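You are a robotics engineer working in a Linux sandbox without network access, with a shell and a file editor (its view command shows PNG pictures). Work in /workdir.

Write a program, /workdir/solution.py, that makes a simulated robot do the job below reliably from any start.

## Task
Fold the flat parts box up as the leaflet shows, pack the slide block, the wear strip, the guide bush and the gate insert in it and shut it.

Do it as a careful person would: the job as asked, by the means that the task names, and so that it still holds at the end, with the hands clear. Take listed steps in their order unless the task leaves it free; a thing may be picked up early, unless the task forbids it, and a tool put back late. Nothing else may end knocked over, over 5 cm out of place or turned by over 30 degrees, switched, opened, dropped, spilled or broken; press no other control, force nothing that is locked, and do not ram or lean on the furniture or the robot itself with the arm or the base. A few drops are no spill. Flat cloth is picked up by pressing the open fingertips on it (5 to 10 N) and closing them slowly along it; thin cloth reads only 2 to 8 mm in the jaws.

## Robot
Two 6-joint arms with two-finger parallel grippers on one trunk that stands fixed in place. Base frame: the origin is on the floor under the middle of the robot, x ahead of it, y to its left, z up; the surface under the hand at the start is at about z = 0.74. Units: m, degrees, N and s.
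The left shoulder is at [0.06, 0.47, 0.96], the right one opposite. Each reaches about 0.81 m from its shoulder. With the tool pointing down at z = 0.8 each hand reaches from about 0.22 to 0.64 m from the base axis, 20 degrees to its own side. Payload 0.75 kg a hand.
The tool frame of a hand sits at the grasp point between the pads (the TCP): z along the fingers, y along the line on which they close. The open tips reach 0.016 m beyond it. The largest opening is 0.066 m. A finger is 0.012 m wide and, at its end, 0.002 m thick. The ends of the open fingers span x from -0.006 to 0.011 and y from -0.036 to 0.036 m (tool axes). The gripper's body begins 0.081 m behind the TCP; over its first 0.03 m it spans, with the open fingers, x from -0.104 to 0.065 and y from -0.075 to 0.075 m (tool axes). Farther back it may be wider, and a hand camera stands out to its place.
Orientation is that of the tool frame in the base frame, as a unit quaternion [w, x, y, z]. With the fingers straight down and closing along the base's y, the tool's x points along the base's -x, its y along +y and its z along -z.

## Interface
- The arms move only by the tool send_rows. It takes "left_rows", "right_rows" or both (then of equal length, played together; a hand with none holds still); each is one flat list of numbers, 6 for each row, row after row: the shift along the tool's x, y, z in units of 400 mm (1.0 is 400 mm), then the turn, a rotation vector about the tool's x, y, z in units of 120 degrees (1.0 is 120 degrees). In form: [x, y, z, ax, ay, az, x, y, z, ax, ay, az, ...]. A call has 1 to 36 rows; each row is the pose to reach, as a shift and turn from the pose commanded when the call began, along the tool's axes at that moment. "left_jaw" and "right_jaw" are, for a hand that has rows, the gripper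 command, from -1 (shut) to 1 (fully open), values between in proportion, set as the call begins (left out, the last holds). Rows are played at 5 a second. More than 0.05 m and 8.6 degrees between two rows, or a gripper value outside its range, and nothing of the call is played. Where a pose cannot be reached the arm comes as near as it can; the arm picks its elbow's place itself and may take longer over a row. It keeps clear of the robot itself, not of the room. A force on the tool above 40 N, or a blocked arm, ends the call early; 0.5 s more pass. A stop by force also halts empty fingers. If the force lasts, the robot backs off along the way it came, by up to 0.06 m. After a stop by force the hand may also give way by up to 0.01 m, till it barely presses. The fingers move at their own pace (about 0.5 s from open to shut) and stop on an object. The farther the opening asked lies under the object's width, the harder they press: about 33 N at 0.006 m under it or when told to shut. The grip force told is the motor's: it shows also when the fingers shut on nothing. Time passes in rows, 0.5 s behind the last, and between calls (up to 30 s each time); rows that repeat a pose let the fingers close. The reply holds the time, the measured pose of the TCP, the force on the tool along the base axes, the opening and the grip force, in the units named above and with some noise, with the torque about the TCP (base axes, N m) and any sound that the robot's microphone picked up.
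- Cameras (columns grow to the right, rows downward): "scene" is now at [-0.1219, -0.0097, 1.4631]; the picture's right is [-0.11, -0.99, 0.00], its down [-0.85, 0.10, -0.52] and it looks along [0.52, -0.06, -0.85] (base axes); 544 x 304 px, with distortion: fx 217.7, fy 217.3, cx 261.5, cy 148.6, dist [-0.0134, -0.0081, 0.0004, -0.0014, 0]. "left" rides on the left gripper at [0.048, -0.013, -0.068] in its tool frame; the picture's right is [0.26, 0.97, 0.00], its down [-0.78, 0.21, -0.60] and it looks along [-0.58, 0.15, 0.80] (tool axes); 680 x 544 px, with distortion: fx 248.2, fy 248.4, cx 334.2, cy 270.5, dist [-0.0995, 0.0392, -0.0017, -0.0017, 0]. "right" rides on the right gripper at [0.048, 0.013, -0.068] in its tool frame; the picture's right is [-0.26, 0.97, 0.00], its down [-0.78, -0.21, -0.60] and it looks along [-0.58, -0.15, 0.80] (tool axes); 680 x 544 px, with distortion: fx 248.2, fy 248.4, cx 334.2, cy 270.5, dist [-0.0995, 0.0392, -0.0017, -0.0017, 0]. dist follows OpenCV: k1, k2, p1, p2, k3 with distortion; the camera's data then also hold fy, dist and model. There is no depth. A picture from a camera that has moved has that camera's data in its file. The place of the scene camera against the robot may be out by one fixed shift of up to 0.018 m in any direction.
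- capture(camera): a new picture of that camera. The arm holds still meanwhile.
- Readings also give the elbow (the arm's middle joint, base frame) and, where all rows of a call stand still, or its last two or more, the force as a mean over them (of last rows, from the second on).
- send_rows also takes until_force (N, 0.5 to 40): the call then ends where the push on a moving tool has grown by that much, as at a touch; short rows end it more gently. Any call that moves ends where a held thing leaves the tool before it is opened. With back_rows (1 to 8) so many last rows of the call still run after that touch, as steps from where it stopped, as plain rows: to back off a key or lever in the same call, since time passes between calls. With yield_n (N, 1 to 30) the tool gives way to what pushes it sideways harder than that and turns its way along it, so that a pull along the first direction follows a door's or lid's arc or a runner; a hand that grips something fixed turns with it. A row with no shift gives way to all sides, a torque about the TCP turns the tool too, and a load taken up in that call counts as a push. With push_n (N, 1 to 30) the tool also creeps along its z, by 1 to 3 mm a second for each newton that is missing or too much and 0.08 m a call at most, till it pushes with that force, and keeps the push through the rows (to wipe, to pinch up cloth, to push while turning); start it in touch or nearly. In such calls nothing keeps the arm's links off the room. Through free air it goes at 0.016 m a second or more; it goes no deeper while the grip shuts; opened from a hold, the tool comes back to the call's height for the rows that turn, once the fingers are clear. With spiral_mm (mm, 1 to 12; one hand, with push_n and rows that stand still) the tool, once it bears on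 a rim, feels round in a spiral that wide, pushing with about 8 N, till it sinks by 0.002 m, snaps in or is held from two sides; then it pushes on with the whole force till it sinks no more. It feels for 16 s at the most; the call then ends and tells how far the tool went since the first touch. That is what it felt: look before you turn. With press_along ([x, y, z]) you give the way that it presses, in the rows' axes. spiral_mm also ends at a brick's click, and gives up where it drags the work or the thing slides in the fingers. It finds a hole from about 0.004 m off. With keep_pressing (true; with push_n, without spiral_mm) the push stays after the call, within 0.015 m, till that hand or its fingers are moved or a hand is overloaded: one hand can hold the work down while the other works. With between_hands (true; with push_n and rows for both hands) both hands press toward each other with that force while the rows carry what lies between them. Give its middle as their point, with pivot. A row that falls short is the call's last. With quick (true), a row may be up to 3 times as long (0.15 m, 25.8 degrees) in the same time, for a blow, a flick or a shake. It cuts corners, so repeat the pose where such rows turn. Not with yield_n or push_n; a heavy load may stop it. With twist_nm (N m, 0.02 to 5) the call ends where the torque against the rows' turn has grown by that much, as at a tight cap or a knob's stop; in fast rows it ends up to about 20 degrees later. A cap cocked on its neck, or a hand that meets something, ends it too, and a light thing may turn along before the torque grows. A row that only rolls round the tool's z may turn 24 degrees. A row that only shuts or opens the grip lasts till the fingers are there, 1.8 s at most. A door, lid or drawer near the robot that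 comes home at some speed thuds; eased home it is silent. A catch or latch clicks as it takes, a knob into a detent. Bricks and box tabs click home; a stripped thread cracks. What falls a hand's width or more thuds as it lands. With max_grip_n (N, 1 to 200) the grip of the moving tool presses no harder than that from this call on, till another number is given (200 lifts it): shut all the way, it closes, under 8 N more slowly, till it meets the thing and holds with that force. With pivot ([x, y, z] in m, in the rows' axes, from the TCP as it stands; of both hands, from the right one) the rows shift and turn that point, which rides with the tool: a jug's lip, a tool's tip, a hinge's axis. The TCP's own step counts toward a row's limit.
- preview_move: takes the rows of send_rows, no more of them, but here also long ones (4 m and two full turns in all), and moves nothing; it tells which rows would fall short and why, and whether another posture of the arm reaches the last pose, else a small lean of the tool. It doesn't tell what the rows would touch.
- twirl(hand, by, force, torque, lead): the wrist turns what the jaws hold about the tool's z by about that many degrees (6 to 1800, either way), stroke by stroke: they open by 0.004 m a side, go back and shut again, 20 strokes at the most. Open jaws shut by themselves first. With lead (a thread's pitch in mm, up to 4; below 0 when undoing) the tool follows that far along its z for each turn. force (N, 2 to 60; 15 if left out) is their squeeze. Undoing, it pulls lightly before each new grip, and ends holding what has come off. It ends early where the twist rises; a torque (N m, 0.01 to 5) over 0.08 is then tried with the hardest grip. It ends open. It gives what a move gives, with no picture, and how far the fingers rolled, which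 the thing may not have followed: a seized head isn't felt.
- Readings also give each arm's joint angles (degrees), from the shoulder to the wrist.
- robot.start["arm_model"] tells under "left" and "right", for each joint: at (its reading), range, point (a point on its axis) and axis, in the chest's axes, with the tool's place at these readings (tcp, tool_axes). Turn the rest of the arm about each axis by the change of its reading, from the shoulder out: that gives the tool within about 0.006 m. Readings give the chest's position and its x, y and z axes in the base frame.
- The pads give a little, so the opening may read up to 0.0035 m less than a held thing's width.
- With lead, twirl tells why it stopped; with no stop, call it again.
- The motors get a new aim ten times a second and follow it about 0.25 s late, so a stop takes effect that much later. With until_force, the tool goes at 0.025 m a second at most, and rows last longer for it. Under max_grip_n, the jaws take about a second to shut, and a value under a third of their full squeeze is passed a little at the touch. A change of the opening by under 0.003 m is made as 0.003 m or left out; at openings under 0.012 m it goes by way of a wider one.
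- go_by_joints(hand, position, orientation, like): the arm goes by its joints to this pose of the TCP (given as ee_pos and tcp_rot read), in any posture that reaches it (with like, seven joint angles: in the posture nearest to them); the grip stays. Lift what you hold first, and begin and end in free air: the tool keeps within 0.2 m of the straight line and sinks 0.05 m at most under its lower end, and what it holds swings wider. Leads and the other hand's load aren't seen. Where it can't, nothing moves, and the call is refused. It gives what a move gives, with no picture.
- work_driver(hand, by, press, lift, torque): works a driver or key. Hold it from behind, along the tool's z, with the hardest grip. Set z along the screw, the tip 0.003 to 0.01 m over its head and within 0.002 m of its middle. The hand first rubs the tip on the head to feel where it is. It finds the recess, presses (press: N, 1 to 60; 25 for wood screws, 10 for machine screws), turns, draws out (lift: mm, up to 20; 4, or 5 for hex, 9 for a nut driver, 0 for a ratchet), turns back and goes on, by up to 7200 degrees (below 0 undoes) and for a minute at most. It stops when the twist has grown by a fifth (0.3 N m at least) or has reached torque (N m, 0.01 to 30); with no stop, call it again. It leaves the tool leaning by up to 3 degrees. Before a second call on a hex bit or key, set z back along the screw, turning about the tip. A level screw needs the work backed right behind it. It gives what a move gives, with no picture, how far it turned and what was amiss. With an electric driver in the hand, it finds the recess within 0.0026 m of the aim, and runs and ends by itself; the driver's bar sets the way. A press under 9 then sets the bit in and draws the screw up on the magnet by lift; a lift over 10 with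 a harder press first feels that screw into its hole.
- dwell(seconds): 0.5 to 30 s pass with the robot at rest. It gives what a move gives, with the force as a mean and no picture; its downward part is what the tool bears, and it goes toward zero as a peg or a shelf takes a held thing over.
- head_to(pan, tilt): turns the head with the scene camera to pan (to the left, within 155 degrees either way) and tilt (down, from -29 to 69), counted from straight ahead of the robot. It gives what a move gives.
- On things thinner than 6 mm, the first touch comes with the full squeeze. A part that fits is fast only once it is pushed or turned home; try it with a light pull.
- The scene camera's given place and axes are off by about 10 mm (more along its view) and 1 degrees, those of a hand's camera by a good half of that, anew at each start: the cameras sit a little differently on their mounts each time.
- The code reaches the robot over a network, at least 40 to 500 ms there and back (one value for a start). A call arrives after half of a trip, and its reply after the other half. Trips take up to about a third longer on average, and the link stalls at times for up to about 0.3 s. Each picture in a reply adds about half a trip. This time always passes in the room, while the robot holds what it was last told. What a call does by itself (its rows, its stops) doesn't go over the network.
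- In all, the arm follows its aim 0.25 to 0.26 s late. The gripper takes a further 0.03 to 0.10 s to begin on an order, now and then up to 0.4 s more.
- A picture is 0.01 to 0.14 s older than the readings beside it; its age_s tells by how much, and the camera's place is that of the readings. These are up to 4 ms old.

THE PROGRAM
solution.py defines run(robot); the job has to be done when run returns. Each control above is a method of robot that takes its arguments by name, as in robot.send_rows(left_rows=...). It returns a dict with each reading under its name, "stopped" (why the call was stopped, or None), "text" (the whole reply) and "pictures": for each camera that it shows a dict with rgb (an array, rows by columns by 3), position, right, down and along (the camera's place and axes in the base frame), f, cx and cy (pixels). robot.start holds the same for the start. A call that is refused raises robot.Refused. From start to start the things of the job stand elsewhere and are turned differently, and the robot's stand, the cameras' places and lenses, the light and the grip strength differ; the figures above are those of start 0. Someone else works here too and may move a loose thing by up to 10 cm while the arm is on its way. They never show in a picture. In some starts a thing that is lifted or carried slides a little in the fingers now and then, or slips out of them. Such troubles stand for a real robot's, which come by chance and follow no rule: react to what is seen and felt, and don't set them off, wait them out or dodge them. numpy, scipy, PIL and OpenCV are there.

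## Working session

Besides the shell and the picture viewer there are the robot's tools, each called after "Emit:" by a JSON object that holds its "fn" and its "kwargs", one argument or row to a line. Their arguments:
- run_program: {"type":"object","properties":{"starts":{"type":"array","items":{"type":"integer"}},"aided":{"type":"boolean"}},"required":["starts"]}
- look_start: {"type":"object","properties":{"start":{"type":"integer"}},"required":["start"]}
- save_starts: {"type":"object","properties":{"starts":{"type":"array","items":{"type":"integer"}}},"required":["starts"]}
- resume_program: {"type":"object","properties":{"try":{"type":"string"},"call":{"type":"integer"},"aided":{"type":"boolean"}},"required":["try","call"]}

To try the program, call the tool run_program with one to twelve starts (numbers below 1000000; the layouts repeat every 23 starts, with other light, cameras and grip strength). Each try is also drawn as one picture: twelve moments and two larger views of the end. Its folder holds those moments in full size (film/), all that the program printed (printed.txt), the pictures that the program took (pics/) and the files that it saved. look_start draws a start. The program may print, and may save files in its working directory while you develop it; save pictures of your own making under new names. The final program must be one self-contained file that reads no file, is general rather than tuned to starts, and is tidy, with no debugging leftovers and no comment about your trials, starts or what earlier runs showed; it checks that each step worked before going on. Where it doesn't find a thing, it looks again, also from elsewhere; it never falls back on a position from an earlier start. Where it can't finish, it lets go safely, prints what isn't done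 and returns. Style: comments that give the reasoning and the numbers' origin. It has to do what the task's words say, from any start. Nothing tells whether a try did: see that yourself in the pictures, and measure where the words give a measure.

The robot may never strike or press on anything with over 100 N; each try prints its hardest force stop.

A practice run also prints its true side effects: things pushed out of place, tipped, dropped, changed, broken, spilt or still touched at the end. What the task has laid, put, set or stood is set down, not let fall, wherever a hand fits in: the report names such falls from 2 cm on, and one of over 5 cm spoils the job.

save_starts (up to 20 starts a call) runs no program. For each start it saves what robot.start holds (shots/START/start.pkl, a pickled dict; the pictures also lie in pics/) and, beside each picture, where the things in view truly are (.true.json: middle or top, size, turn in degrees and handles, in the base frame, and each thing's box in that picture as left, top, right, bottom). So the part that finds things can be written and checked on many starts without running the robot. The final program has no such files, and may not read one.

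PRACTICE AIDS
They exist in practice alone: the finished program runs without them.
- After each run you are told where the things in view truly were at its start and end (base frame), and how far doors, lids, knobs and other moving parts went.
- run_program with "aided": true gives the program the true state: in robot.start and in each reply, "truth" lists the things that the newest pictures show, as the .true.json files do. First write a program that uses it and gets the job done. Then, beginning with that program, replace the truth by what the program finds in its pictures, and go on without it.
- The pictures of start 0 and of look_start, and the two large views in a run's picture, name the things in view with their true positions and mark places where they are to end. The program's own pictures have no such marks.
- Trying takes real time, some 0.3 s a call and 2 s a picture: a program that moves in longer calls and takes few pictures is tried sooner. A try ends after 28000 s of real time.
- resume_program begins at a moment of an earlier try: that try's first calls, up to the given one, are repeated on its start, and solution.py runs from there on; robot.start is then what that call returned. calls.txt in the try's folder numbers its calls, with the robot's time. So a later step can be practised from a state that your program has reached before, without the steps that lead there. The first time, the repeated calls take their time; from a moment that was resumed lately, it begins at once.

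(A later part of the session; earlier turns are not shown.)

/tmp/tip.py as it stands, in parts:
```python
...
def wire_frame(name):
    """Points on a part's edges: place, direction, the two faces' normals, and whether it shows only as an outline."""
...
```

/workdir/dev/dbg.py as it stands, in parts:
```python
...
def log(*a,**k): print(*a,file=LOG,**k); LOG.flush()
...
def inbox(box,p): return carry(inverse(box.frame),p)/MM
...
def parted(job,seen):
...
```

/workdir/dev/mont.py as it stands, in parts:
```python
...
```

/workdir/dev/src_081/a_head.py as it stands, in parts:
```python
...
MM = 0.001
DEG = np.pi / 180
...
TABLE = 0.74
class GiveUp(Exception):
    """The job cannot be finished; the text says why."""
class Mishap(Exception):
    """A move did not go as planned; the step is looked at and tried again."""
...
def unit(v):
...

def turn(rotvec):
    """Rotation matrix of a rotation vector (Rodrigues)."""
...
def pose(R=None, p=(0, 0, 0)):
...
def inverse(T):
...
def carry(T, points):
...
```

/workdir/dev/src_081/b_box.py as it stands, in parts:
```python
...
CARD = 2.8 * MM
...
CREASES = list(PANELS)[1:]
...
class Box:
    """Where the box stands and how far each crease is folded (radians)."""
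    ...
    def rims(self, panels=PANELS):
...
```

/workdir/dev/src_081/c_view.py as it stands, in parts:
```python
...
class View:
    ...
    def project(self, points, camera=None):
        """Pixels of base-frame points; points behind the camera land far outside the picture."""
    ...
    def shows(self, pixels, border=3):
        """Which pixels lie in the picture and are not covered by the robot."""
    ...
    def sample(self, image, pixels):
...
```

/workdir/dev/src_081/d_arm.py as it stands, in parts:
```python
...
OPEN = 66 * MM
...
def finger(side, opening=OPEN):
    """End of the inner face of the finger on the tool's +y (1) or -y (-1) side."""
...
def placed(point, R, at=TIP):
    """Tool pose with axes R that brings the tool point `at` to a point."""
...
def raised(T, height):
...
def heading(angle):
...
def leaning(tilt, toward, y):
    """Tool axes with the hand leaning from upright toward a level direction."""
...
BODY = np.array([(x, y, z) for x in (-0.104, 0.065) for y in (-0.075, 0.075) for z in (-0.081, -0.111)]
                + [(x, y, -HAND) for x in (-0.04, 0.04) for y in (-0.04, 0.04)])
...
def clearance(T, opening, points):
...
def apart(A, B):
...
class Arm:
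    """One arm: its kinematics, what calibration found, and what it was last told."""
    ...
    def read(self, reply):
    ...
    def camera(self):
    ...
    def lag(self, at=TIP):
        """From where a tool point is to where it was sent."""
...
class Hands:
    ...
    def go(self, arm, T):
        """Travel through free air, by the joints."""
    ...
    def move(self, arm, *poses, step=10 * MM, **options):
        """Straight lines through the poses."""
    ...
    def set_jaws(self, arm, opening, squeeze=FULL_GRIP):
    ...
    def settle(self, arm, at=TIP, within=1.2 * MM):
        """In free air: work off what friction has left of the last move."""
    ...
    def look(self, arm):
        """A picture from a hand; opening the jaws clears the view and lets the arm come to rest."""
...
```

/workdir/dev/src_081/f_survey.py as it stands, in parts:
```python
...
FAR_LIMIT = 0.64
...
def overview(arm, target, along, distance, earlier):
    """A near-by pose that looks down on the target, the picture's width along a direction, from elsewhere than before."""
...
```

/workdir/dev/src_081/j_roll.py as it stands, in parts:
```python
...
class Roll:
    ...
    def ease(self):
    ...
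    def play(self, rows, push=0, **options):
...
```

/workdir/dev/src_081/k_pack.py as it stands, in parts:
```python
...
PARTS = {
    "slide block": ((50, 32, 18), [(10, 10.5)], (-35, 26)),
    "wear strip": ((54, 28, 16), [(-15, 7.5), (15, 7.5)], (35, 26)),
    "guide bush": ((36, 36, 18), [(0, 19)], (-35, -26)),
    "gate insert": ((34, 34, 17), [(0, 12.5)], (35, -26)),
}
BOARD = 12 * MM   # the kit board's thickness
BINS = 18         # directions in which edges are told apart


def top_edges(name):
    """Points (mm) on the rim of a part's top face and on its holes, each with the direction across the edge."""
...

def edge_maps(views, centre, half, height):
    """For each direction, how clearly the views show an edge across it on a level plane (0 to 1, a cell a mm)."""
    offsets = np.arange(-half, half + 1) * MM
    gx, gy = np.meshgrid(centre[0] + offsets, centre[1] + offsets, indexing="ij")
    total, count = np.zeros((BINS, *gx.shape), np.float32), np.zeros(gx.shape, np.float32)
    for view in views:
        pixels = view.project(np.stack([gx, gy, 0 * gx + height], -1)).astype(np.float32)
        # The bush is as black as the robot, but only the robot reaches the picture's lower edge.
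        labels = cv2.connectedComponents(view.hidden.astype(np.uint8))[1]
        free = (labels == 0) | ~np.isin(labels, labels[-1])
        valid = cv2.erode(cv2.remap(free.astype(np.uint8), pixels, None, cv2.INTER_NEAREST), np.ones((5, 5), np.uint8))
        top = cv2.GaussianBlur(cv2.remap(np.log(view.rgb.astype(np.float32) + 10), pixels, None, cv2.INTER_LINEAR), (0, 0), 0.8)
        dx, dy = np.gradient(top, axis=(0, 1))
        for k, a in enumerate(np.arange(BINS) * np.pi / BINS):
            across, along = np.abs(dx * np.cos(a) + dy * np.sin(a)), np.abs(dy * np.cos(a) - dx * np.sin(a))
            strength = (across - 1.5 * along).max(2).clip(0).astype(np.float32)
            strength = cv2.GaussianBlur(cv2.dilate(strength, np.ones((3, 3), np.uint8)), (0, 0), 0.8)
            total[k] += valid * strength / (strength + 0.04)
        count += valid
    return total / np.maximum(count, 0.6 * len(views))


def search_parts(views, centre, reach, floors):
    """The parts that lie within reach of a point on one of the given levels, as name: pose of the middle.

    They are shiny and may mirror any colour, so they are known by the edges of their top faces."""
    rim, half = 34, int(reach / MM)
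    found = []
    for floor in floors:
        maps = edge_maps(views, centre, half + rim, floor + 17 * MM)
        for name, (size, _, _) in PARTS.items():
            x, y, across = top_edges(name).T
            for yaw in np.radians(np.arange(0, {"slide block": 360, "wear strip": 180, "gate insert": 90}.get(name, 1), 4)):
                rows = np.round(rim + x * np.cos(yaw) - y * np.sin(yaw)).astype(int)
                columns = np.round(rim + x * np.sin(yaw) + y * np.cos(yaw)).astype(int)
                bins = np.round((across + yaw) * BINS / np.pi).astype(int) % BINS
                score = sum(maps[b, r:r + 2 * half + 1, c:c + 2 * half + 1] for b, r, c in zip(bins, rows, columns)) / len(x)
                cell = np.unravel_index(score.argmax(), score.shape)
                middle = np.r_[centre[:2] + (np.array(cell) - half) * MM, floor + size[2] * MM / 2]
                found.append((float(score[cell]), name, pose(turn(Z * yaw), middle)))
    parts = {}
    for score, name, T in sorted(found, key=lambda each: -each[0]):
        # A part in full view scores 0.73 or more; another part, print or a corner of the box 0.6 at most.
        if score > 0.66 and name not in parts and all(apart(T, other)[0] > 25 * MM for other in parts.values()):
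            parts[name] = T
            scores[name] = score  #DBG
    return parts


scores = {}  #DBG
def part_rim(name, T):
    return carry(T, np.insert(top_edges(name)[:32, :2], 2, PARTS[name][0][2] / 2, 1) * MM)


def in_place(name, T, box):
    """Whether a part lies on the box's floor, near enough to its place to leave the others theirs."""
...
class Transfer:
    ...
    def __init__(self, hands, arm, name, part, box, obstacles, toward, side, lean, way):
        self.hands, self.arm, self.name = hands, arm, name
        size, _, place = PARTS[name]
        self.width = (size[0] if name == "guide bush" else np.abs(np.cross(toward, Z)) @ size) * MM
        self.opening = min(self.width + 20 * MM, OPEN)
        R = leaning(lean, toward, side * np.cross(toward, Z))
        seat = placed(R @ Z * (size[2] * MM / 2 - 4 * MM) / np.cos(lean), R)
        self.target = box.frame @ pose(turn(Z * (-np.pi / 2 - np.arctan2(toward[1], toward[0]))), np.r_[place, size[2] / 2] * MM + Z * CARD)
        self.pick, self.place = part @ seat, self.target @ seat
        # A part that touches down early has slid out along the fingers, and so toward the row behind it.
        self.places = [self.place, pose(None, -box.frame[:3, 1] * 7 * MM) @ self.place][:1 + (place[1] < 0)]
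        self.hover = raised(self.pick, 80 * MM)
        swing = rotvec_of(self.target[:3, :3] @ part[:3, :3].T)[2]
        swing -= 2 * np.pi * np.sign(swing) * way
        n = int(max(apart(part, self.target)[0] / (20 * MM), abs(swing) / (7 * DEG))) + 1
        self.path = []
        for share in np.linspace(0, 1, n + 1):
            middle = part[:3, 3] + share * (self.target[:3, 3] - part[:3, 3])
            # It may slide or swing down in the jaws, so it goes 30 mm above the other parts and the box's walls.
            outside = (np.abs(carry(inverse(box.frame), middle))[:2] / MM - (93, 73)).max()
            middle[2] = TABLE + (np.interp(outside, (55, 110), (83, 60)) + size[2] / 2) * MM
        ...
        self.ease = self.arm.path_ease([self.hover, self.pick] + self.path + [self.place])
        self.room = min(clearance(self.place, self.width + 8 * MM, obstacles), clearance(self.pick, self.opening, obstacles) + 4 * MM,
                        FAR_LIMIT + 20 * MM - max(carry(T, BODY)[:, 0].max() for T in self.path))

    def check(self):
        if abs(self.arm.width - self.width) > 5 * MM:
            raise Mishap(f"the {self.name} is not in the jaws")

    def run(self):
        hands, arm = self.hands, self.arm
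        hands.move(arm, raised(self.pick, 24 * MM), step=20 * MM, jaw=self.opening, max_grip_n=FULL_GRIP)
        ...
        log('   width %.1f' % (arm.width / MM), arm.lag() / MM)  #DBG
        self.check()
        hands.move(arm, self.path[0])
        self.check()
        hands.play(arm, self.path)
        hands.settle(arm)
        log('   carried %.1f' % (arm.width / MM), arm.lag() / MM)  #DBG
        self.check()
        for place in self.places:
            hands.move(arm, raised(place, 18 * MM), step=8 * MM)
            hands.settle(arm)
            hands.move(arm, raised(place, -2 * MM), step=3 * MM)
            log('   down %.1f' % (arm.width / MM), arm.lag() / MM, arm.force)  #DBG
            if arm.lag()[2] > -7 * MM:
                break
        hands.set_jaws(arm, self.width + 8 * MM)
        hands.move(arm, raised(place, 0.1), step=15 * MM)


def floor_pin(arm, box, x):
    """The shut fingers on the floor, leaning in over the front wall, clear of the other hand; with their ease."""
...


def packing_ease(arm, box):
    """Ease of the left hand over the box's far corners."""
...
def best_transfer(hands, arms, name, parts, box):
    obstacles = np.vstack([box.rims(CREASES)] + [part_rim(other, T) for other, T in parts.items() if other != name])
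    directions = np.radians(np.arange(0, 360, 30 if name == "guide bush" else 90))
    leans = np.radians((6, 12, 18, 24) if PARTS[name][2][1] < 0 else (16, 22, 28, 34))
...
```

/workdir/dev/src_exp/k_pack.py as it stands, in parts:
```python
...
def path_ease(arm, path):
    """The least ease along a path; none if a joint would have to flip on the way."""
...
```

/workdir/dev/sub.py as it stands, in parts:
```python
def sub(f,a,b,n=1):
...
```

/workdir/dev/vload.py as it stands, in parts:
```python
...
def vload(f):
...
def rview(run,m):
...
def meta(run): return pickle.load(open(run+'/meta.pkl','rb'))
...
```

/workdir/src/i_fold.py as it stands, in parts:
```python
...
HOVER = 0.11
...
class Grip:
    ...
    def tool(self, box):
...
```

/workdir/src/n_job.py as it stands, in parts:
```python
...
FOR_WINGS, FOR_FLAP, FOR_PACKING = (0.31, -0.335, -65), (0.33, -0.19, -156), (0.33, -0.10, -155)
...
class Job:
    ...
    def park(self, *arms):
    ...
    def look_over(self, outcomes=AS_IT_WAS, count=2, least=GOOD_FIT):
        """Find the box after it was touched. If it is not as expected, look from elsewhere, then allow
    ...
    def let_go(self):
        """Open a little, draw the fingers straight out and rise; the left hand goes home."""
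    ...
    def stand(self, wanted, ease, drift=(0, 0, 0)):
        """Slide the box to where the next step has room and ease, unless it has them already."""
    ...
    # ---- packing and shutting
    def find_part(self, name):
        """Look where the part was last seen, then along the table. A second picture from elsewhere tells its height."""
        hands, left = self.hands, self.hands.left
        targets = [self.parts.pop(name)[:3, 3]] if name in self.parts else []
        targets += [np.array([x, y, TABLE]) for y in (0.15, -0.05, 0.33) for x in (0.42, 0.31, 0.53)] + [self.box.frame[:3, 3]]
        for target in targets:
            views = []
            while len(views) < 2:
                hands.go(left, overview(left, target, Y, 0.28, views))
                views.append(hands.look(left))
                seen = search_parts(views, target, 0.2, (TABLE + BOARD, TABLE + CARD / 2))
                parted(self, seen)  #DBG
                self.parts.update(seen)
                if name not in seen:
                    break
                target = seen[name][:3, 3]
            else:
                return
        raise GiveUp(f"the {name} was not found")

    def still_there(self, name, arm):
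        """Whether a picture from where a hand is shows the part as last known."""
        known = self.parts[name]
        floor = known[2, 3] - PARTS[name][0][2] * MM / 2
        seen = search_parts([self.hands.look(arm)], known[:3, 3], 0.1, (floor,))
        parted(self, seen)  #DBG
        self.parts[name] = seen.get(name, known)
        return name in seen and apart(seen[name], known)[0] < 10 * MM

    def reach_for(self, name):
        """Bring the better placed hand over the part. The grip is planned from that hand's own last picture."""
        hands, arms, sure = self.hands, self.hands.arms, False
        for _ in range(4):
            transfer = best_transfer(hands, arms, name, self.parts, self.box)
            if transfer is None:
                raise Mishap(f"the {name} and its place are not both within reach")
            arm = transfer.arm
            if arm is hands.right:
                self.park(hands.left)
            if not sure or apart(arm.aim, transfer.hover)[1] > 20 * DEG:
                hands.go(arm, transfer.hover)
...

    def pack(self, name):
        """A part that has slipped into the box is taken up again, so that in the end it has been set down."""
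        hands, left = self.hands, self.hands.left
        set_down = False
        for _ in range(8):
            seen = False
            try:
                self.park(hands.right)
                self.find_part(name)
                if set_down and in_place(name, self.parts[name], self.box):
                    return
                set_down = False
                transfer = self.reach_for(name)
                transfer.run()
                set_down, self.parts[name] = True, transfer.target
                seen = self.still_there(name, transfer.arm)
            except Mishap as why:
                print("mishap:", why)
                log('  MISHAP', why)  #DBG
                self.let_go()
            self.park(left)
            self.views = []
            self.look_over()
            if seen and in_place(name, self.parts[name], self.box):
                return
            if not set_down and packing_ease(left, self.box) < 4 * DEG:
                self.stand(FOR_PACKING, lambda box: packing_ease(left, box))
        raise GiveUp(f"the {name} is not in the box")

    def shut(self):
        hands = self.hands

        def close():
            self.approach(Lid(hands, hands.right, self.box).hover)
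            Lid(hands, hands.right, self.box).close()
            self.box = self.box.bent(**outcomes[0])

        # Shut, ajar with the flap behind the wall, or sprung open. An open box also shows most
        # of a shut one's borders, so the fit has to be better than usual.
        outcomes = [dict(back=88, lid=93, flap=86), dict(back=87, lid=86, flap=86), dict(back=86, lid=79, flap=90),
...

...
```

```bash
cd /workdir; cat > /tmp/ed.py <<'E'
exec(open('/workdir/dev/sub.py').read())
f='src/k_pack.py'
# shared edge filter
sub(f,'''def edge_maps(views, centre, half, height):
''','''def edge_strengths(rgb, spread=3):
    """For each direction, how clearly a picture shows an edge across it (0 to 1), within `spread` pixels."""
    dx, dy = np.gradient(cv2.GaussianBlur(np.log(rgb + 10), (0, 0), 0.8), axis=(0, 1))
    maps = []
    for a in np.arange(BINS) * np.pi / BINS:
        across, along = np.abs(dx * np.cos(a) + dy * np.sin(a)), np.abs(dy * np.cos(a) - dx * np.sin(a))
        strength = (across - 1.5 * along).max(2).clip(0).astype(np.float32)
        strength = cv2.GaussianBlur(cv2.dilate(strength, np.ones((spread, spread), np.uint8)), (0, 0), 0.8)
        maps.append(strength / (strength + 0.04))
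    return np.array(maps)


def not_robot(view):
    """The bush is as black as the robot, but only the robot reaches the picture's lower edge."""
    labels = cv2.connectedComponents(view.hidden.astype(np.uint8))[1]
    return ((labels == 0) | ~np.isin(labels, labels[-1])).astype(np.uint8)


def edge_maps(views, centre, half, height):
''')
s=open(f).read()
a=s.index('''    """For each direction, how clearly the views show''');b=s.index('def search_parts')
s=s[:a]+'''    """The views' edge strengths on a level plane, a cell a mm."""
    offsets = np.arange(-half, half + 1) * MM
    gx, gy = np.meshgrid(centre[0] + offsets, centre[1] + offsets, indexing="ij")
    total, count = np.zeros((BINS, *gx.shape), np.float32), np.zeros(gx.shape, np.float32)
    for view in views:
        pixels = view.project(np.stack([gx, gy, 0 * gx + height], -1)).astype(np.float32)
        valid = cv2.erode(cv2.remap(not_robot(view), pixels, None, cv2.INTER_NEAREST), np.ones((5, 5), np.uint8))
        total += valid * edge_strengths(cv2.remap(view.rgb.astype(np.float32), pixels, None, cv2.INTER_LINEAR))
        count += valid
    return total / np.maximum(count, 0.6 * len(views))


def level_fits(views, name, T, box):
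    """Whether the ground round a part goes with its height. 40 % of the board's blue is pale, but at most 12 % of the wood's."""
    size = np.array(PARTS[name][0]) * MM
    on_board = T[2, 3] - size[2] / 2 > TABLE + BOARD / 2
    if (np.abs(carry(inverse(box.frame), T[:3, 3]))[:2] < np.array([91, 71]) * MM).all():
        return not on_board
    corners = carry(T, size * [(x, y, z) for x in (-0.5, 0.5) for y in (-0.5, 0.5) for z in (-0.5, 0.5)])
    ring = carry(T, np.insert(top_edges(name)[:32, :2] * MM * (1 + 12 * MM / size[:2]), 2, -size[2] / 2, 1))
    grey = [True, False]
    for view in views:
        hull, pixels = cv2.convexHull(view.project(corners).astype(np.float32)), view.project(ring)
        pixels = pixels[view.shows(pixels) & [cv2.pointPolygonTest(hull, p, True) < -1 for p in pixels.tolist()]]
        grey += list(view.sample(view.pale, pixels) > 0.22 * (view.sample(view.rgb[..., 2].astype(float), pixels) + 5))
    return np.mean(grey) > 0.3 if on_board else np.mean(grey) < 0.7


'''+s[b:]
open(f,'w').write(s)
sub(f,'''def search_parts(views, centre, reach, floors):
    """The parts that lie within reach of a point on one of the given levels, as name: pose of the middle.
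''','''def search_parts(views, centre, reach, box):
    """The parts that lie flat within reach of a point, as name: pose of the middle.
''')
sub(f,"    for floor in floors:\n","    for floor in LEVELS:\n")
sub(f,'''BOARD = 12 * MM   # the kit board's thickness
BINS = 18         # directions in which edges are told apart
''','''BOARD = 12 * MM   # the kit board's thickness
LEVELS = (TABLE + BOARD, TABLE + CARD / 2)   # a part lies on the board, or else on the table or the box's floor
BINS = 18   # directions in which edges are told apart
''')
sub(f,'''        if score > 0.66 and name not in parts and all(apart(T, other)[0] > 25 * MM for other in parts.values()):
''','''        if (score > 0.66 and name not in parts and all(apart(T, other)[0] > 25 * MM for other in parts.values())
                and level_fits(views, name, T, box)):
''')
sub(f,'''def part_rim(name, T):
    return carry(T, np.insert(top_edges(name)[:32, :2], 2, PARTS[name][0][2] / 2, 1) * MM)
''','''def wire_frame(name):
    """Points on all of a part's edges, their directions, and the normals of the two faces that meet in each."""
    size, rows = np.array(PARTS[name][0]) * MM, []
    for k, (x, y, across) in enumerate(top_edges(name)):
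        out = heading(across) * np.sign(heading(across) @ (x, y, 0))
        rows += [(np.array([x, y, 0]) * MM + up * size[2] / 2, np.cross(out, Z), up, out if k < 32 else up) for up in (Z, -Z)]
    if name != "guide bush":
        rows += [(size * (x, y, z) / 2, Z, x * X, y * Y) for x in (1, -1) for y in (1, -1) for z in (-0.55, 0, 0.55)]
    return np.array(rows).transpose(1, 0, 2)


def search_tipped(views, name, centre, others):
    """The pose of a part that may stand on its side or lean on something, within 0.1 m of a point; or None.

    Poses are drawn at random; the best ones are varied by less and less, against ever sharper edges."""
    frame, random, count = wire_frame(name), np.random.default_rng(0), 100000

    def poses(states):
        R = Rotation.from_euler("ZYZ", states[:, 2:5]).as_matrix()
        return R, np.column_stack([states[:, :2], states[:, 5] - (R[:, 2] @ frame[0].T).min(1)])

    def scores(states, maps, stride):
        R, middle = poses(states)
        points, along, *normals = (each[::stride] @ R.transpose(0, 2, 1) for each in frame)
        points, total = points + middle[:, None], 0
        for view, edges in zip(views, maps):
            pixels = view.project(points)
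            du, dv = np.moveaxis(view.project(points + along * MM) - pixels, 2, 0)
            weight = np.hypot(du, dv) * (np.sum(normals * (view.camera[:3, 3] - points), 3) > 0).any(0) + 1e-9
            u, v = np.moveaxis(np.clip(pixels + 0.5, 0, np.subtract(view.hidden.shape[::-1], 1)).astype(int), 2, 0)
            total += np.average(edges[np.round(np.arctan2(-dv, du) * BINS / np.pi).astype(int) % BINS, v, u], 1, weight)
        return total / len(views) * np.all([np.hypot(*(middle - T[:3, 3]).T[:2]) > 22 * MM for T in others], 0)

    # A state is x, y, the heading of the tilt, the tilt, the turn about the face's normal, and the ground's height.
    states = np.column_stack([centre[:2] + random.uniform(-0.1, 0.1, (count, 2)), random.uniform(0, 2 * np.pi, count),
                              random.uniform(0, 120 * DEG, count).clip(0, 90 * DEG), random.integers(0, 4, count) * 90 * DEG,
                              random.choice(LEVELS, count)])
    step = np.array([5 * MM, 5 * MM, 14 * DEG, 14 * DEG, 5 * DEG, 2 * MM])
    for spread, kept, share in ((9, 800, 1), (7, 400, 0.7), (5, 200, 0.5), (3, 100, 0.3), (3, 50, 0.15), (2, 20, 0.1), (2, 1, 0)):
        maps = [np.where(not_robot(view), edge_strengths(view.rgb.astype(np.float32), spread), 0.3) for view in views]
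        score = np.concatenate([scores(some, maps, 3 if spread > 7 else 1) for some in np.array_split(states, len(states) // 2000 + 1)])
        best = states[np.argsort(-score)[:kept]]
        states = np.vstack([best] + [best + random.normal(size=best.shape) * step * share for _ in range(25)])
        states[:, 5] = states[:, 5].clip(TABLE - 2 * MM, TABLE + BOARD + 3 * MM)
    R, middle = poses(best)
    log('  tipped %.2f' % score.max(), middle[0] / MM, R[0][:, 2] * 100)  #DBG
    return pose(R[0], middle[0]) if score.max() > 0.62 else None


def obstacles_to(name, parts, box):
    """Points on the box's rims and on the top faces of the other parts."""
    return np.vstack([box.rims(CREASES)] + [carry(T, np.insert(top_edges(other)[:32, :2] * share, 2, PARTS[other][0][2] / 2, 1) * MM)
                                            for other, T in parts.items() if other != name for share in (1, 0.5)])
''')
sub(f,'''        self.opening = min(self.width + 20 * MM, OPEN)
        R = leaning''','''        R = leaning''')
sub(f,'''        self.pick, self.place = part @ seat, self.target @ seat
''','''        self.pick, self.place = part @ seat, self.target @ seat
        # The jaws open less widely where a neighbour is near.
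        spare = np.clip(2 * clearance(self.pick, self.width, obstacles) - 8 * MM, 10 * MM, 20 * MM)
        self.opening = min(self.width + spare, OPEN)
''')
sub(f,'''        self.room = min(clearance(self.place, self.width + 8 * MM, obstacles), clearance(self.pick, self.opening, obstacles) + 4 * MM,
                        FAR_LIMIT + 20 * MM - max(carry(T, BODY)[:, 0].max() for T in self.path))

    def check(self):
        if abs(self.arm.width - self.width) > 5 * MM:
            raise Mishap(f"the {self.name} is not in the jaws")

    def run(self):
''','''        self.room = min(clearance(self.place, self.width + 8 * MM, obstacles), 2 * clearance(self.pick, self.opening, obstacles),
                        FAR_LIMIT + 20 * MM - max(carry(T, BODY)[:, 0].max() for T in self.path))

    def holds(self):
        return abs(self.arm.width - self.width) < 5 * MM

    def check(self):
        if not self.holds():
            raise Mishap(f"the {self.name} is not in the jaws")

    def run(self):
''')
sub(f,'''        self.check()
        hands.move(arm, self.path[0])
        self.check()
        hands.play(arm, self.path)
        hands.settle(arm)
        log('   carried %.1f' % (arm.width / MM), arm.lag() / MM)  #DBG
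        self.check()
        for place''','''        self.check()
        try:
            hands.move(arm, self.path[0])
            self.check()
            sabotage(self)  #DBG
            hands.play(arm, self.path)
            hands.settle(arm)
        except Mishap:
            # A part that is still held is not let fall: it goes back to where it lay.
            hands.set_jaws(arm, 0)
            if self.holds():
                hands.move(arm, *self.path[np.argmin([apart(T, arm.tool)[0] for T in self.path])::-1], self.pick, step=20 * MM)
            raise
        log('   carried %.1f' % (arm.width / MM), arm.lag() / MM)  #DBG
        self.check()
        for place''')
sub(f,'''def floor_pin(arm, box, x):''','''def shove(hands, name, parts, box):
    """Press a fingertip on a part and draw it 35 mm into the clear; if it stands or leans, that lays it flat."""
    arm, part, obstacles = hands.left, parts[name], obstacles_to(name, parts, box)
    size, upward = np.array(PARTS[name][0]) * MM, part[2, :3]
    face = np.abs(upward).argmax()
    top = part[:3, 3] + part[:3, face] * np.sign(upward[face]) * size[face] / 2
    # As a leaning part slides off its prop, its face sinks under the finger.
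    sink = (face == 2) * (top[2] - part[2, 3] + np.abs(upward) @ size / 2 - size[2])

    def promise(way):
        downhill = way @ part[:3, 2] * np.sign(upward[2])
        room = np.hypot(*(obstacles - top - way * 35 * MM).T[:2]).min()
        return min(room / MM, 60) + 60 * (downhill if face == 2 else abs(downhill)) + 5 * way @ unit(box.frame[:3, 3] - top)

    def merit(T):
        path = [raised(T, HOVER), T, stroke @ T]
        return min(arm.path_ease(path) / DEG, 10, min(clearance(each, 0, obstacles) for each in path) / MM + 4) - 10 * T[2, 2]

    headings = [heading(angle) for angle in np.radians(np.arange(0, 360, 20))]
    stroke = pose(None, max(headings, key=promise) * 35 * MM - Z * sink)
    T = max((placed(top, leaning(lean * DEG, a, b)) for lean in (0, 18, 36) for a in headings[::2 if lean else 18] for b in headings[::2]), key=merit)
    log('  shove', top / MM, stroke[:3, 3] / MM, 'merit %.1f' % merit(T))  #DBG
    hands.go(arm, raised(T, HOVER))
    hands.move(arm, raised(T, 10 * MM), step=20 * MM, jaw=0)
    hands.settle(arm)
    for depth in (5, 10, 15):
        hands.move(arm, raised(T, -depth * MM), step=3 * MM)
        log('   press', arm.lag() / MM)  #DBG
        if arm.lag()[2] < -3.5 * MM:
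            break
    hands.move(arm, stroke @ arm.aim, step=4 * MM)
    hands.move(arm, raised(arm.aim, HOVER), step=15 * MM)


def floor_pin(arm, box, x):''')
sub(f,'''    obstacles = np.vstack([box.rims(CREASES)] + [part_rim(other, T) for other, T in parts.items() if other != name])
''','''    obstacles = obstacles_to(name, parts, box)
''')

f='src/n_job.py'
s=open(f).read()
a=s.index('    def find_part(self, name):');b=s.index('    def reach_for(self, name):')
s=s[:a]+'''    def find_part(self, name):
        """Look where the part was last, then along the table; tell whether it lies flat.

        A second picture from elsewhere tells its height; one that is tipped takes a third."""
        hands, left = self.hands, self.hands.left

        def one_more(views, target, distance):
            hands.go(left, overview(left, target, Y, distance, views))
            return views + [hands.look(left)]

        targets = [self.parts.pop(name)[:3, 3]] if name in self.parts else []
        targets += [np.array([x, y, TABLE]) for y in (0.15, -0.05, 0.33) for x in (0.42, 0.31, 0.53)] + [self.box.frame[:3, 3]]
        for target in targets:
            views = []
            while len(views) < 2:
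                views = one_more(views, target, 0.28)
                seen = search_parts(views, target, 0.2, self.box)
                parted(self, seen)  #DBG
                self.parts.update(seen)
                if name not in seen:
                    break
                target = seen[name][:3, 3]
            else:
                return True
        for target in targets[:3]:
            views = []
            while len(views) < 3:
                views = one_more(views, target, 0.22)
            log('  tipped?', [v.n for v in views], target / MM, hands.robot.all.get(name))  #DBG
            tipped = search_tipped(views, name, target, [T for other, T in self.parts.items() if other != name])
            if tipped is not None:
                self.parts[name] = tipped
                return False
        raise GiveUp(f"the {name} was not found")

    def still_there(self, name, arm):
        """Whether a picture from where a hand is shows the part as last known."""
        known = self.parts[name]
        seen = search_parts([self.hands.look(arm)], known[:3, 3], 0.1, self.box)
        parted(self, seen)  #DBG
        self.parts.update(seen)
        return name in seen and apart(seen[name], known)[0] < 10 * MM

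'''+s[b:]
a=s.index('    def pack(self, name):');b=s.index('    def shut(self):')
s=s[:a]+'''    def pack(self, name):
        """A part that has slipped into the box is taken up again, so that in the end it has been set down."""
        hands, left = self.hands, self.hands.left
        set_down, tried_at = False, []
        for _ in range(14):
            seen, transfer = False, None
            try:
                self.park(hands.right)
                flat = self.find_part(name)
                part = self.parts[name]
                if flat and set_down and in_place(name, part, self.box):
                    return
                set_down = False
                # Where two tries have failed, something that was not reckoned with is in the way.
                if flat and sum(apart(part, T)[0] < 12 * MM for T in tried_at) < 2:
                    tried_at.append(part)
                    transfer = self.reach_for(name)
                    transfer.run()
                    set_down, self.parts[name] = True, transfer.target
                    seen = self.still_there(name, transfer.arm)
                else:
                    tried_at = []
                    shove(hands, name, self.parts, self.box)
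            except Mishap as why:
                print("mishap:", why)
                log('  MISHAP', why)  #DBG
                if transfer is not None:
                    self.parts[name] = pose(None, np.r_[transfer.arm.tool[:2, 3], TABLE + BOARD])
                self.let_go()
            self.park(left)
            self.views = []
            self.look_over()
            if seen and in_place(name, self.parts[name], self.box):
                return
            if not set_down and packing_ease(left, self.box) < 4 * DEG:
                self.stand(FOR_PACKING, lambda box: packing_ease(left, box))
        raise GiveUp(f"the {name} is not in the box")

'''+s[b:]
open(f,'w').write(s)
E
python3 /tmp/ed.py; grep -n "HOVER" src/*.py | head -3; grep -n "FAR_LIMIT =" src/*.py; cat dev/load.py
```

```text
src/i_fold.py:2:HOVER = 0.11
src/i_fold.py:28:        self.hover = raised(self.goal(0, OPEN).T, HOVER)
src/i_fold.py:90:        self.hands.move(arm, raised(backed(T, 25 * MM), 25 * MM), raised(self.goal(0, OPEN).T, HOVER), step=20 * MM)
src/f_survey.py:5:FAR_LIMIT = 0.64
import glob,pickle,sys,json,time
for f in sorted(glob.glob('/workdir/src/[a-y]_*.py')): exec(open(f).read())
np.set_printoptions(precision=1,suppress=True,linewidth=200)
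from PIL import Image
def pic(f):
    c=json.load(open(f+'.json')); c['rgb']=np.array(Image.open(f+'.png').convert('RGB')); return c
def things(s):
    T={}
    for c in ['scene','right','left']:
        for t in json.load(open(f'/workdir/shots/{s}/pics/000_{c}.true.json'))['things']: T.setdefault(t['name'],t)
    return T
def draw(v,o,sc=1):
    im=cv2.resize(v.rgb,None,fx=sc,fy=sc,interpolation=cv2.INTER_CUBIC).copy()
    for u,f,d in zip(o.pixels,o.found,o.offset): cv2.circle(im,tuple(int(round(k)) for k in (u+.5)*sc-.5),1,(0,200,0) if f and abs(d)<1 else (255,0,0),-1)
    return im
```

```bash
cd /workdir; sed -i 's/::-1\], self.pick, step=20 \* MM)/::-1], self.pick)/' src/k_pack.py; cat > /tmp/lv.py <<'E'
exec(open('/workdir/dev/vload.py').read())
import glob
tot=miss=wrong=false=0
for run in sorted(glob.glob('/workdir/runs/08[01]_*'))[int(sys.argv[1])::2]:
    M=meta(run); L={int(m[1]):m[2] for l in open(run+'/log.txt') for m in [re.match(r'  parts (\d+)(.*)',l)] if m}
    for m in [m for m in M['views'] if m['n'] in L][::2]:
        v=rview(run,m); tr={t['name']:np.array(t['centre'])+M['off'] for t in m['truth'] if t['name'] in PARTS}
        old=[n for n in PARTS if n.split()[1] in L[m['n']] and n in tr]
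        if not old: continue
        seen=search_parts([v],tr[old[0]]+0.0113,0.11,Box(**m['box']))
        for n in old:
            if np.abs(tr[n]-tr[old[0]]-0.0113)[:2].max()>0.1: continue
            tot+=1
            if n not in seen: miss+=1; print(run[-12:],m['n'],n,'missed',L[m['n']]); continue
            if abs(seen[n][2,3]-tr[n][2])>0.006: wrong+=1; print(run[-12:],m['n'],n,'level',(seen[n][:3,3]-tr[n])/MM)
print(tot,miss,wrong)
E
(timeout 550 python3 /tmp/lv.py 0 > /tmp/lv0.txt &  timeout 550 python3 /tmp/lv.py 1 > /tmp/lv1.txt; wait); cut -c1-220 /tmp/lv0.txt /tmp/lv1.txt
```

```text
/080_start69 1081 gate insert missed  strip 0.87 [-190 -277 20] e0 z0 | bush 0.81 [-133 -211 21] e1 z0 | insert 0.78 [-259 -215 20] e0 z0
/080_start77 996 slide block missed  bush 0.79 [-161 -233 21] e7 z0 | block 0.66 [-81 -150 21] e180 z9
/080_start77 1029 guide bush missed  strip 0.85 [33 29 9] e3 z-2 | insert 0.77 [-75 -140 10] e11 z-10 | bush 0.69 [-36 -22 10] e5 z-2
/080_start90 738 gate insert missed  strip 0.84 [-194 -246 20] e4 z0 | bush 0.81 [-143 -177 21] e2 z0 | insert 0.75 [-266 -191 20] e5 z0
081_start100 947 slide block missed  bush 0.80 [-149 -236 21] e7 z0 | block 0.70 [-69 -153 21] e180 z9
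081_start105 753 slide block missed  strip 0.87 [36 26 11] e1 z-0 | block 0.71 [-35 26 12] e1 z-0
081_start108 740 slide block missed  strip 0.89 [-209 -235 20] e2 z0 | bush 0.86 [-156 -166 21] e2 z0 | block 0.81 [-272 -183 21] e313 z9
229 7 0
081_start103 696 slide block level [-2.7  2.3 -7. ]
081_start103 851 guide bush level [  4.3  12.3 -10.6]
081_start103 895 guide bush level [  4.3  11.3 -10.6]
081_start103 940 guide bush level [  4.3   9.3 -10.6]
081_start112 747 slide block missed  strip 0.86 [-176 -312 20] e2 z0 | block 0.79 [-252 -286 21] e384 z9 | bush 0.76 [-151 -229 21] e2 z0
229 1 4
```

```bash
cd /workdir; python3 dev/mont.py /tmp/m.png 2 1.0 0 runs/081_start108/v0740.jpg runs/081_start103/v0851.jpg runs/081_start105/v0753.jpg runs/080_start69/v1081.jpg
```

```text
(no output)
```

View /tmp/m.png

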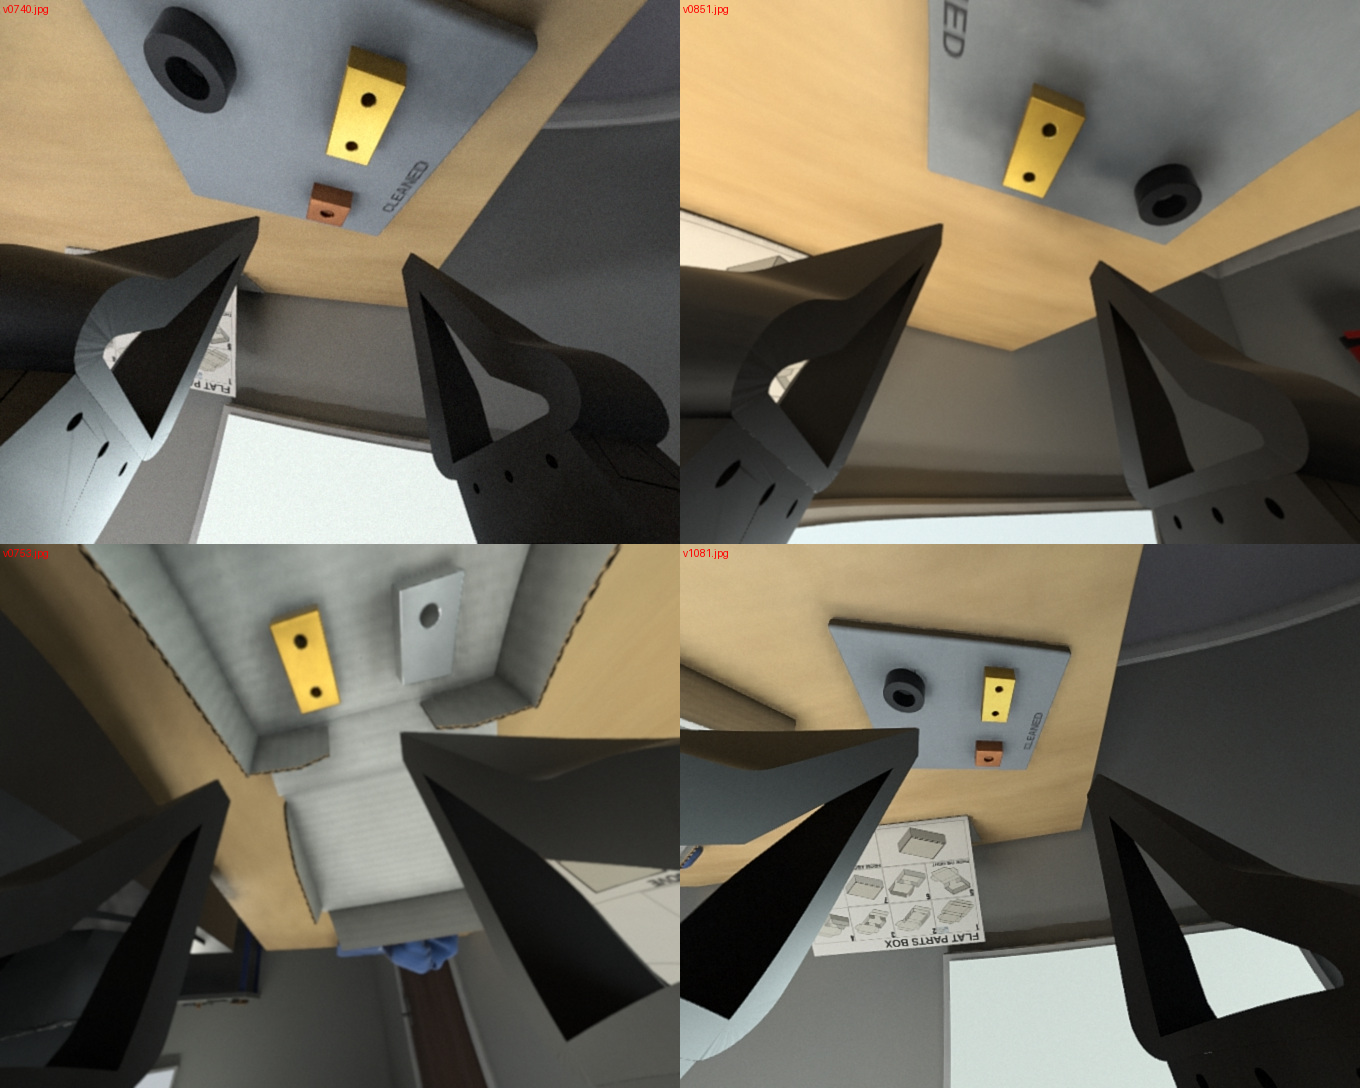

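```bash
cd /workdir; cat > dev/e.py <<'E'
LAST=None; PEEK[0]=False
SAB={}
def sabotage(t):
    k=SAB[t.name]=SAB.get(t.name,0)+1
    if k>2: return
    rng=np.random.default_rng(int(t.hands.reply['time']*1000)); n=len(t.path); i=int(rng.uniform(0,1)*n*0.93)
    if i: t.hands.play(t.arm,t.path[:i])
    t.hands.play(t.arm,t.path[i:i+3],jaw=t.width+3*MM)
    R=t.hands.robot; R.dwell(seconds=1.0); R.capture(camera='scene'); p=R.all.get(t.name)
    log('  DROP',t.name,'row',i,'of',n,'from',inbox(JOB[0].box,t.path[i][:3,3]),'to',p and inbox(JOB[0].box,np.array(p['centre'])+JOB[0].off),p and 'tilt %s'%p['tilt'],p and p['centre'])
    raise Mishap('sabotage')
_pack=Job.pack
def _pack2(self,name):
    try: _pack(self,name)
    except GiveUp as why: log('PACK FAILED',name,why,self.hands.robot.all.get(name)); self.let_go(); self.park(self.hands.left)
Job.pack=_pack2
E
cat > /tmp/mock.py <<'E'
exec(open('/workdir/dev/vload.py').read())
import zlib,glob
def ck(f): return pickle.loads(zlib.decompress(open(f,'rb').read()))
class H: pass
def hands_of(d):
    h=H(); h.left,h.right=h.arms=Arm('left'),Arm('right')
    for a,v in zip(h.arms,d['arms']): vars(a).update(v)
    return h
log=print
run='/workdir/runs/081_start103'; M=meta(run); V={m['n']:m for m in M['views']}
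d=ck(run+'/step14.ck'); h=hands_of(d); box=Box(**d['box'])
views=[rview(run,V[n]) for n in (687,690,693)]
parts=search_parts(views,np.array([.45,.17,.75]),0.15,box); print({k:v[:3,3]/MM for k,v in parts.items()})
t0=time.time(); T=search_tipped(views,'slide block',np.array([.41,.12,.75]),[T for n,T in parts.items() if n!='slide block']); print(time.time()-t0)
parts['slide block']=T
h.go=lambda a,T: print('go',T[:3,3]/MM,a.ease(T)/DEG); h.move=lambda a,*P,**k: (print('move',P[-1][:3,3]/MM,k),setattr(a,'aim',P[-1])); h.settle=lambda a:0
t0=time.time(); shove(h,'slide block',parts,box); print(time.time()-t0)
views=[rview(run,V[n]) for n in (738,741)]
parts=search_parts(views,np.array([.45,.17,.75]),0.15,box)
t=best_transfer(h,h.arms,'slide block',parts,box); print('103 block',t.ease/DEG,t.room/MM,t.width/MM,t.opening/MM,t.pick[:3,2]*100)
for run in sorted(glob.glob('/workdir/runs/081_*'))[:6]:
    for k,name in enumerate(PARTS):
        d=ck(run+'/step%d.ck'%(13+k)); h=hands_of(d); box=Box(**d['box']); off=d['more']['off']
        parts={n:pose(turn(Z*t['yaw']*DEG),np.array(t['centre'])+off) for n,t in d['all'].items() if n in PARTS}
        t=best_transfer(h,h.arms,name,parts,box); print(run[-9:],name,t and 'ease %.0f room %.0f w %.0f open %.0f'%(t.ease/DEG,t.room/MM,t.width/MM,t.opening/MM))
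    print([l.strip() for l in open(run+'/log.txt') if re.search(r't ease \d+ room',l)][:5])
E
python3 /tmp/mock.py
```

```text
{'wear strip': array([563., 130., 760.]), 'gate insert': array([474. , 116. , 760.5]), 'guide bush': array([551., 216., 761.]), 'slide block': array([442., 146., 761.])}
  tipped 0.67 [441.5 145.  765.9] [-13.9  33.6  93.1]
20.42431378364563
  shove [440.2 148.  774.3] [-17.5  30.3  -5.6] merit 20.0
go [440.2 144.8 900.3] 37.51240873820509
move [440.2 144.8 800.3] {'step': 0.02, 'jaw': 0}
move [440.2 144.8 785.3] {'step': 0.003}
   press [ 141.2 -183.  -263.4]
move [422.7 175.1 779.7] {'step': 0.004}
move [422.7 175.1 889.7] {'step': 0.015}
1.094299077987671
103 block 5.6323506654164 3.1041554209897333 32.00000000000001 42.00000000000001 [ 31.8  19.9 -92.7]
_start100 slide block ease 12 room 8 w 32 open 52
_start100 wear strip ease 12 room 9 w 28 open 48
_start100 guide bush ease 3 room 5 w 36 open 56
_start100 gate insert ease 13 room 10 w 34 open 54
['right ease 11 room 8 w 32 lean 22', 'right ease 11 room 9 w 28 lean 22', 'left ease 3 room 5 w 36 lean 24', 'right ease 12 room 10 w 34 lean 6']
_start101 slide block ease 3 room 2 w 32 open 52
_start101 wear strip ease 3 room -8 w 28 open 48
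_start101 guide bush ease 10 room 5 w 36 open 56
_start101 gate insert ease 11 room 5 w 34 open 54
['left ease 3 room 2 w 32 lean 34', 'left ease 3 room -8 w 28 lean 34', 'left ease 10 room 5 w 36 lean 24', 'left ease 11 room 5 w 34 lean 24']
_start102 slide block ease 5 room 2 w 32 open 52
_start102 wear strip ease 10 room 2 w 28 open 48
_start102 guide bush ease 10 room 7 w 36 open 56
_start102 gate insert ease 10 room 9 w 34 open 54
['left ease 6 room 2 w 32 lean 28', 'left ease 10 room 2 w 28 lean 28', 'left ease 10 room 7 w 36 lean 12', 'left ease 10 room 9 w 34 lean 12', 'left ease 10 room 9 w 34 lean 12']
_start103 slide block None
_start103 wear strip ease 6 room 9 w 28 open 48
_start103 guide bush ease 12 room 7 w 36 open 56
_start103 gate insert ease 12 room 9 w 34 open 54
['left ease 6 room 8 w 32 lean 22', 'left ease 6 room 3 w 32 lean 22', 'left ease 6 room 5 w 32 lean 22', 'left ease 6 room 4 w 32 lean 22', 'left ease 6 room 3 w 32 lean 22']
_start105 slide block ease 4 room 2 w 32 open 42
_start105 wear strip ease 13 room 11 w 28 open 48
_start105 guide bush ease 12 room 8 w 36 open 56
_start105 gate insert ease 10 room 5 w 34 open 54
['right ease 2 room 2 w 32 lean 34', 'right ease 13 room 11 w 28 lean 16', 'right ease 12 room 7 w 36 lean 18', 'left ease 10 room 5 w 34 lean 24']
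_start107 slide block ease 2 room 2 w 32 open 52
_start107 wear strip ease 2 room -8 w 28 open 48
_start107 guide bush ease 11 room 7 w 36 open 56
_start107 gate insert ease 12 room 10 w 34 open 54
['left ease 2 room 2 w 32 lean 34', 'left ease 2 room -8 w 28 lean 34', 'left ease 5 room 9 w 28 lean 22', 'left ease 11 room 7 w 36 lean 12', 'left ease 12 room 10 w 34 lean 12']
```

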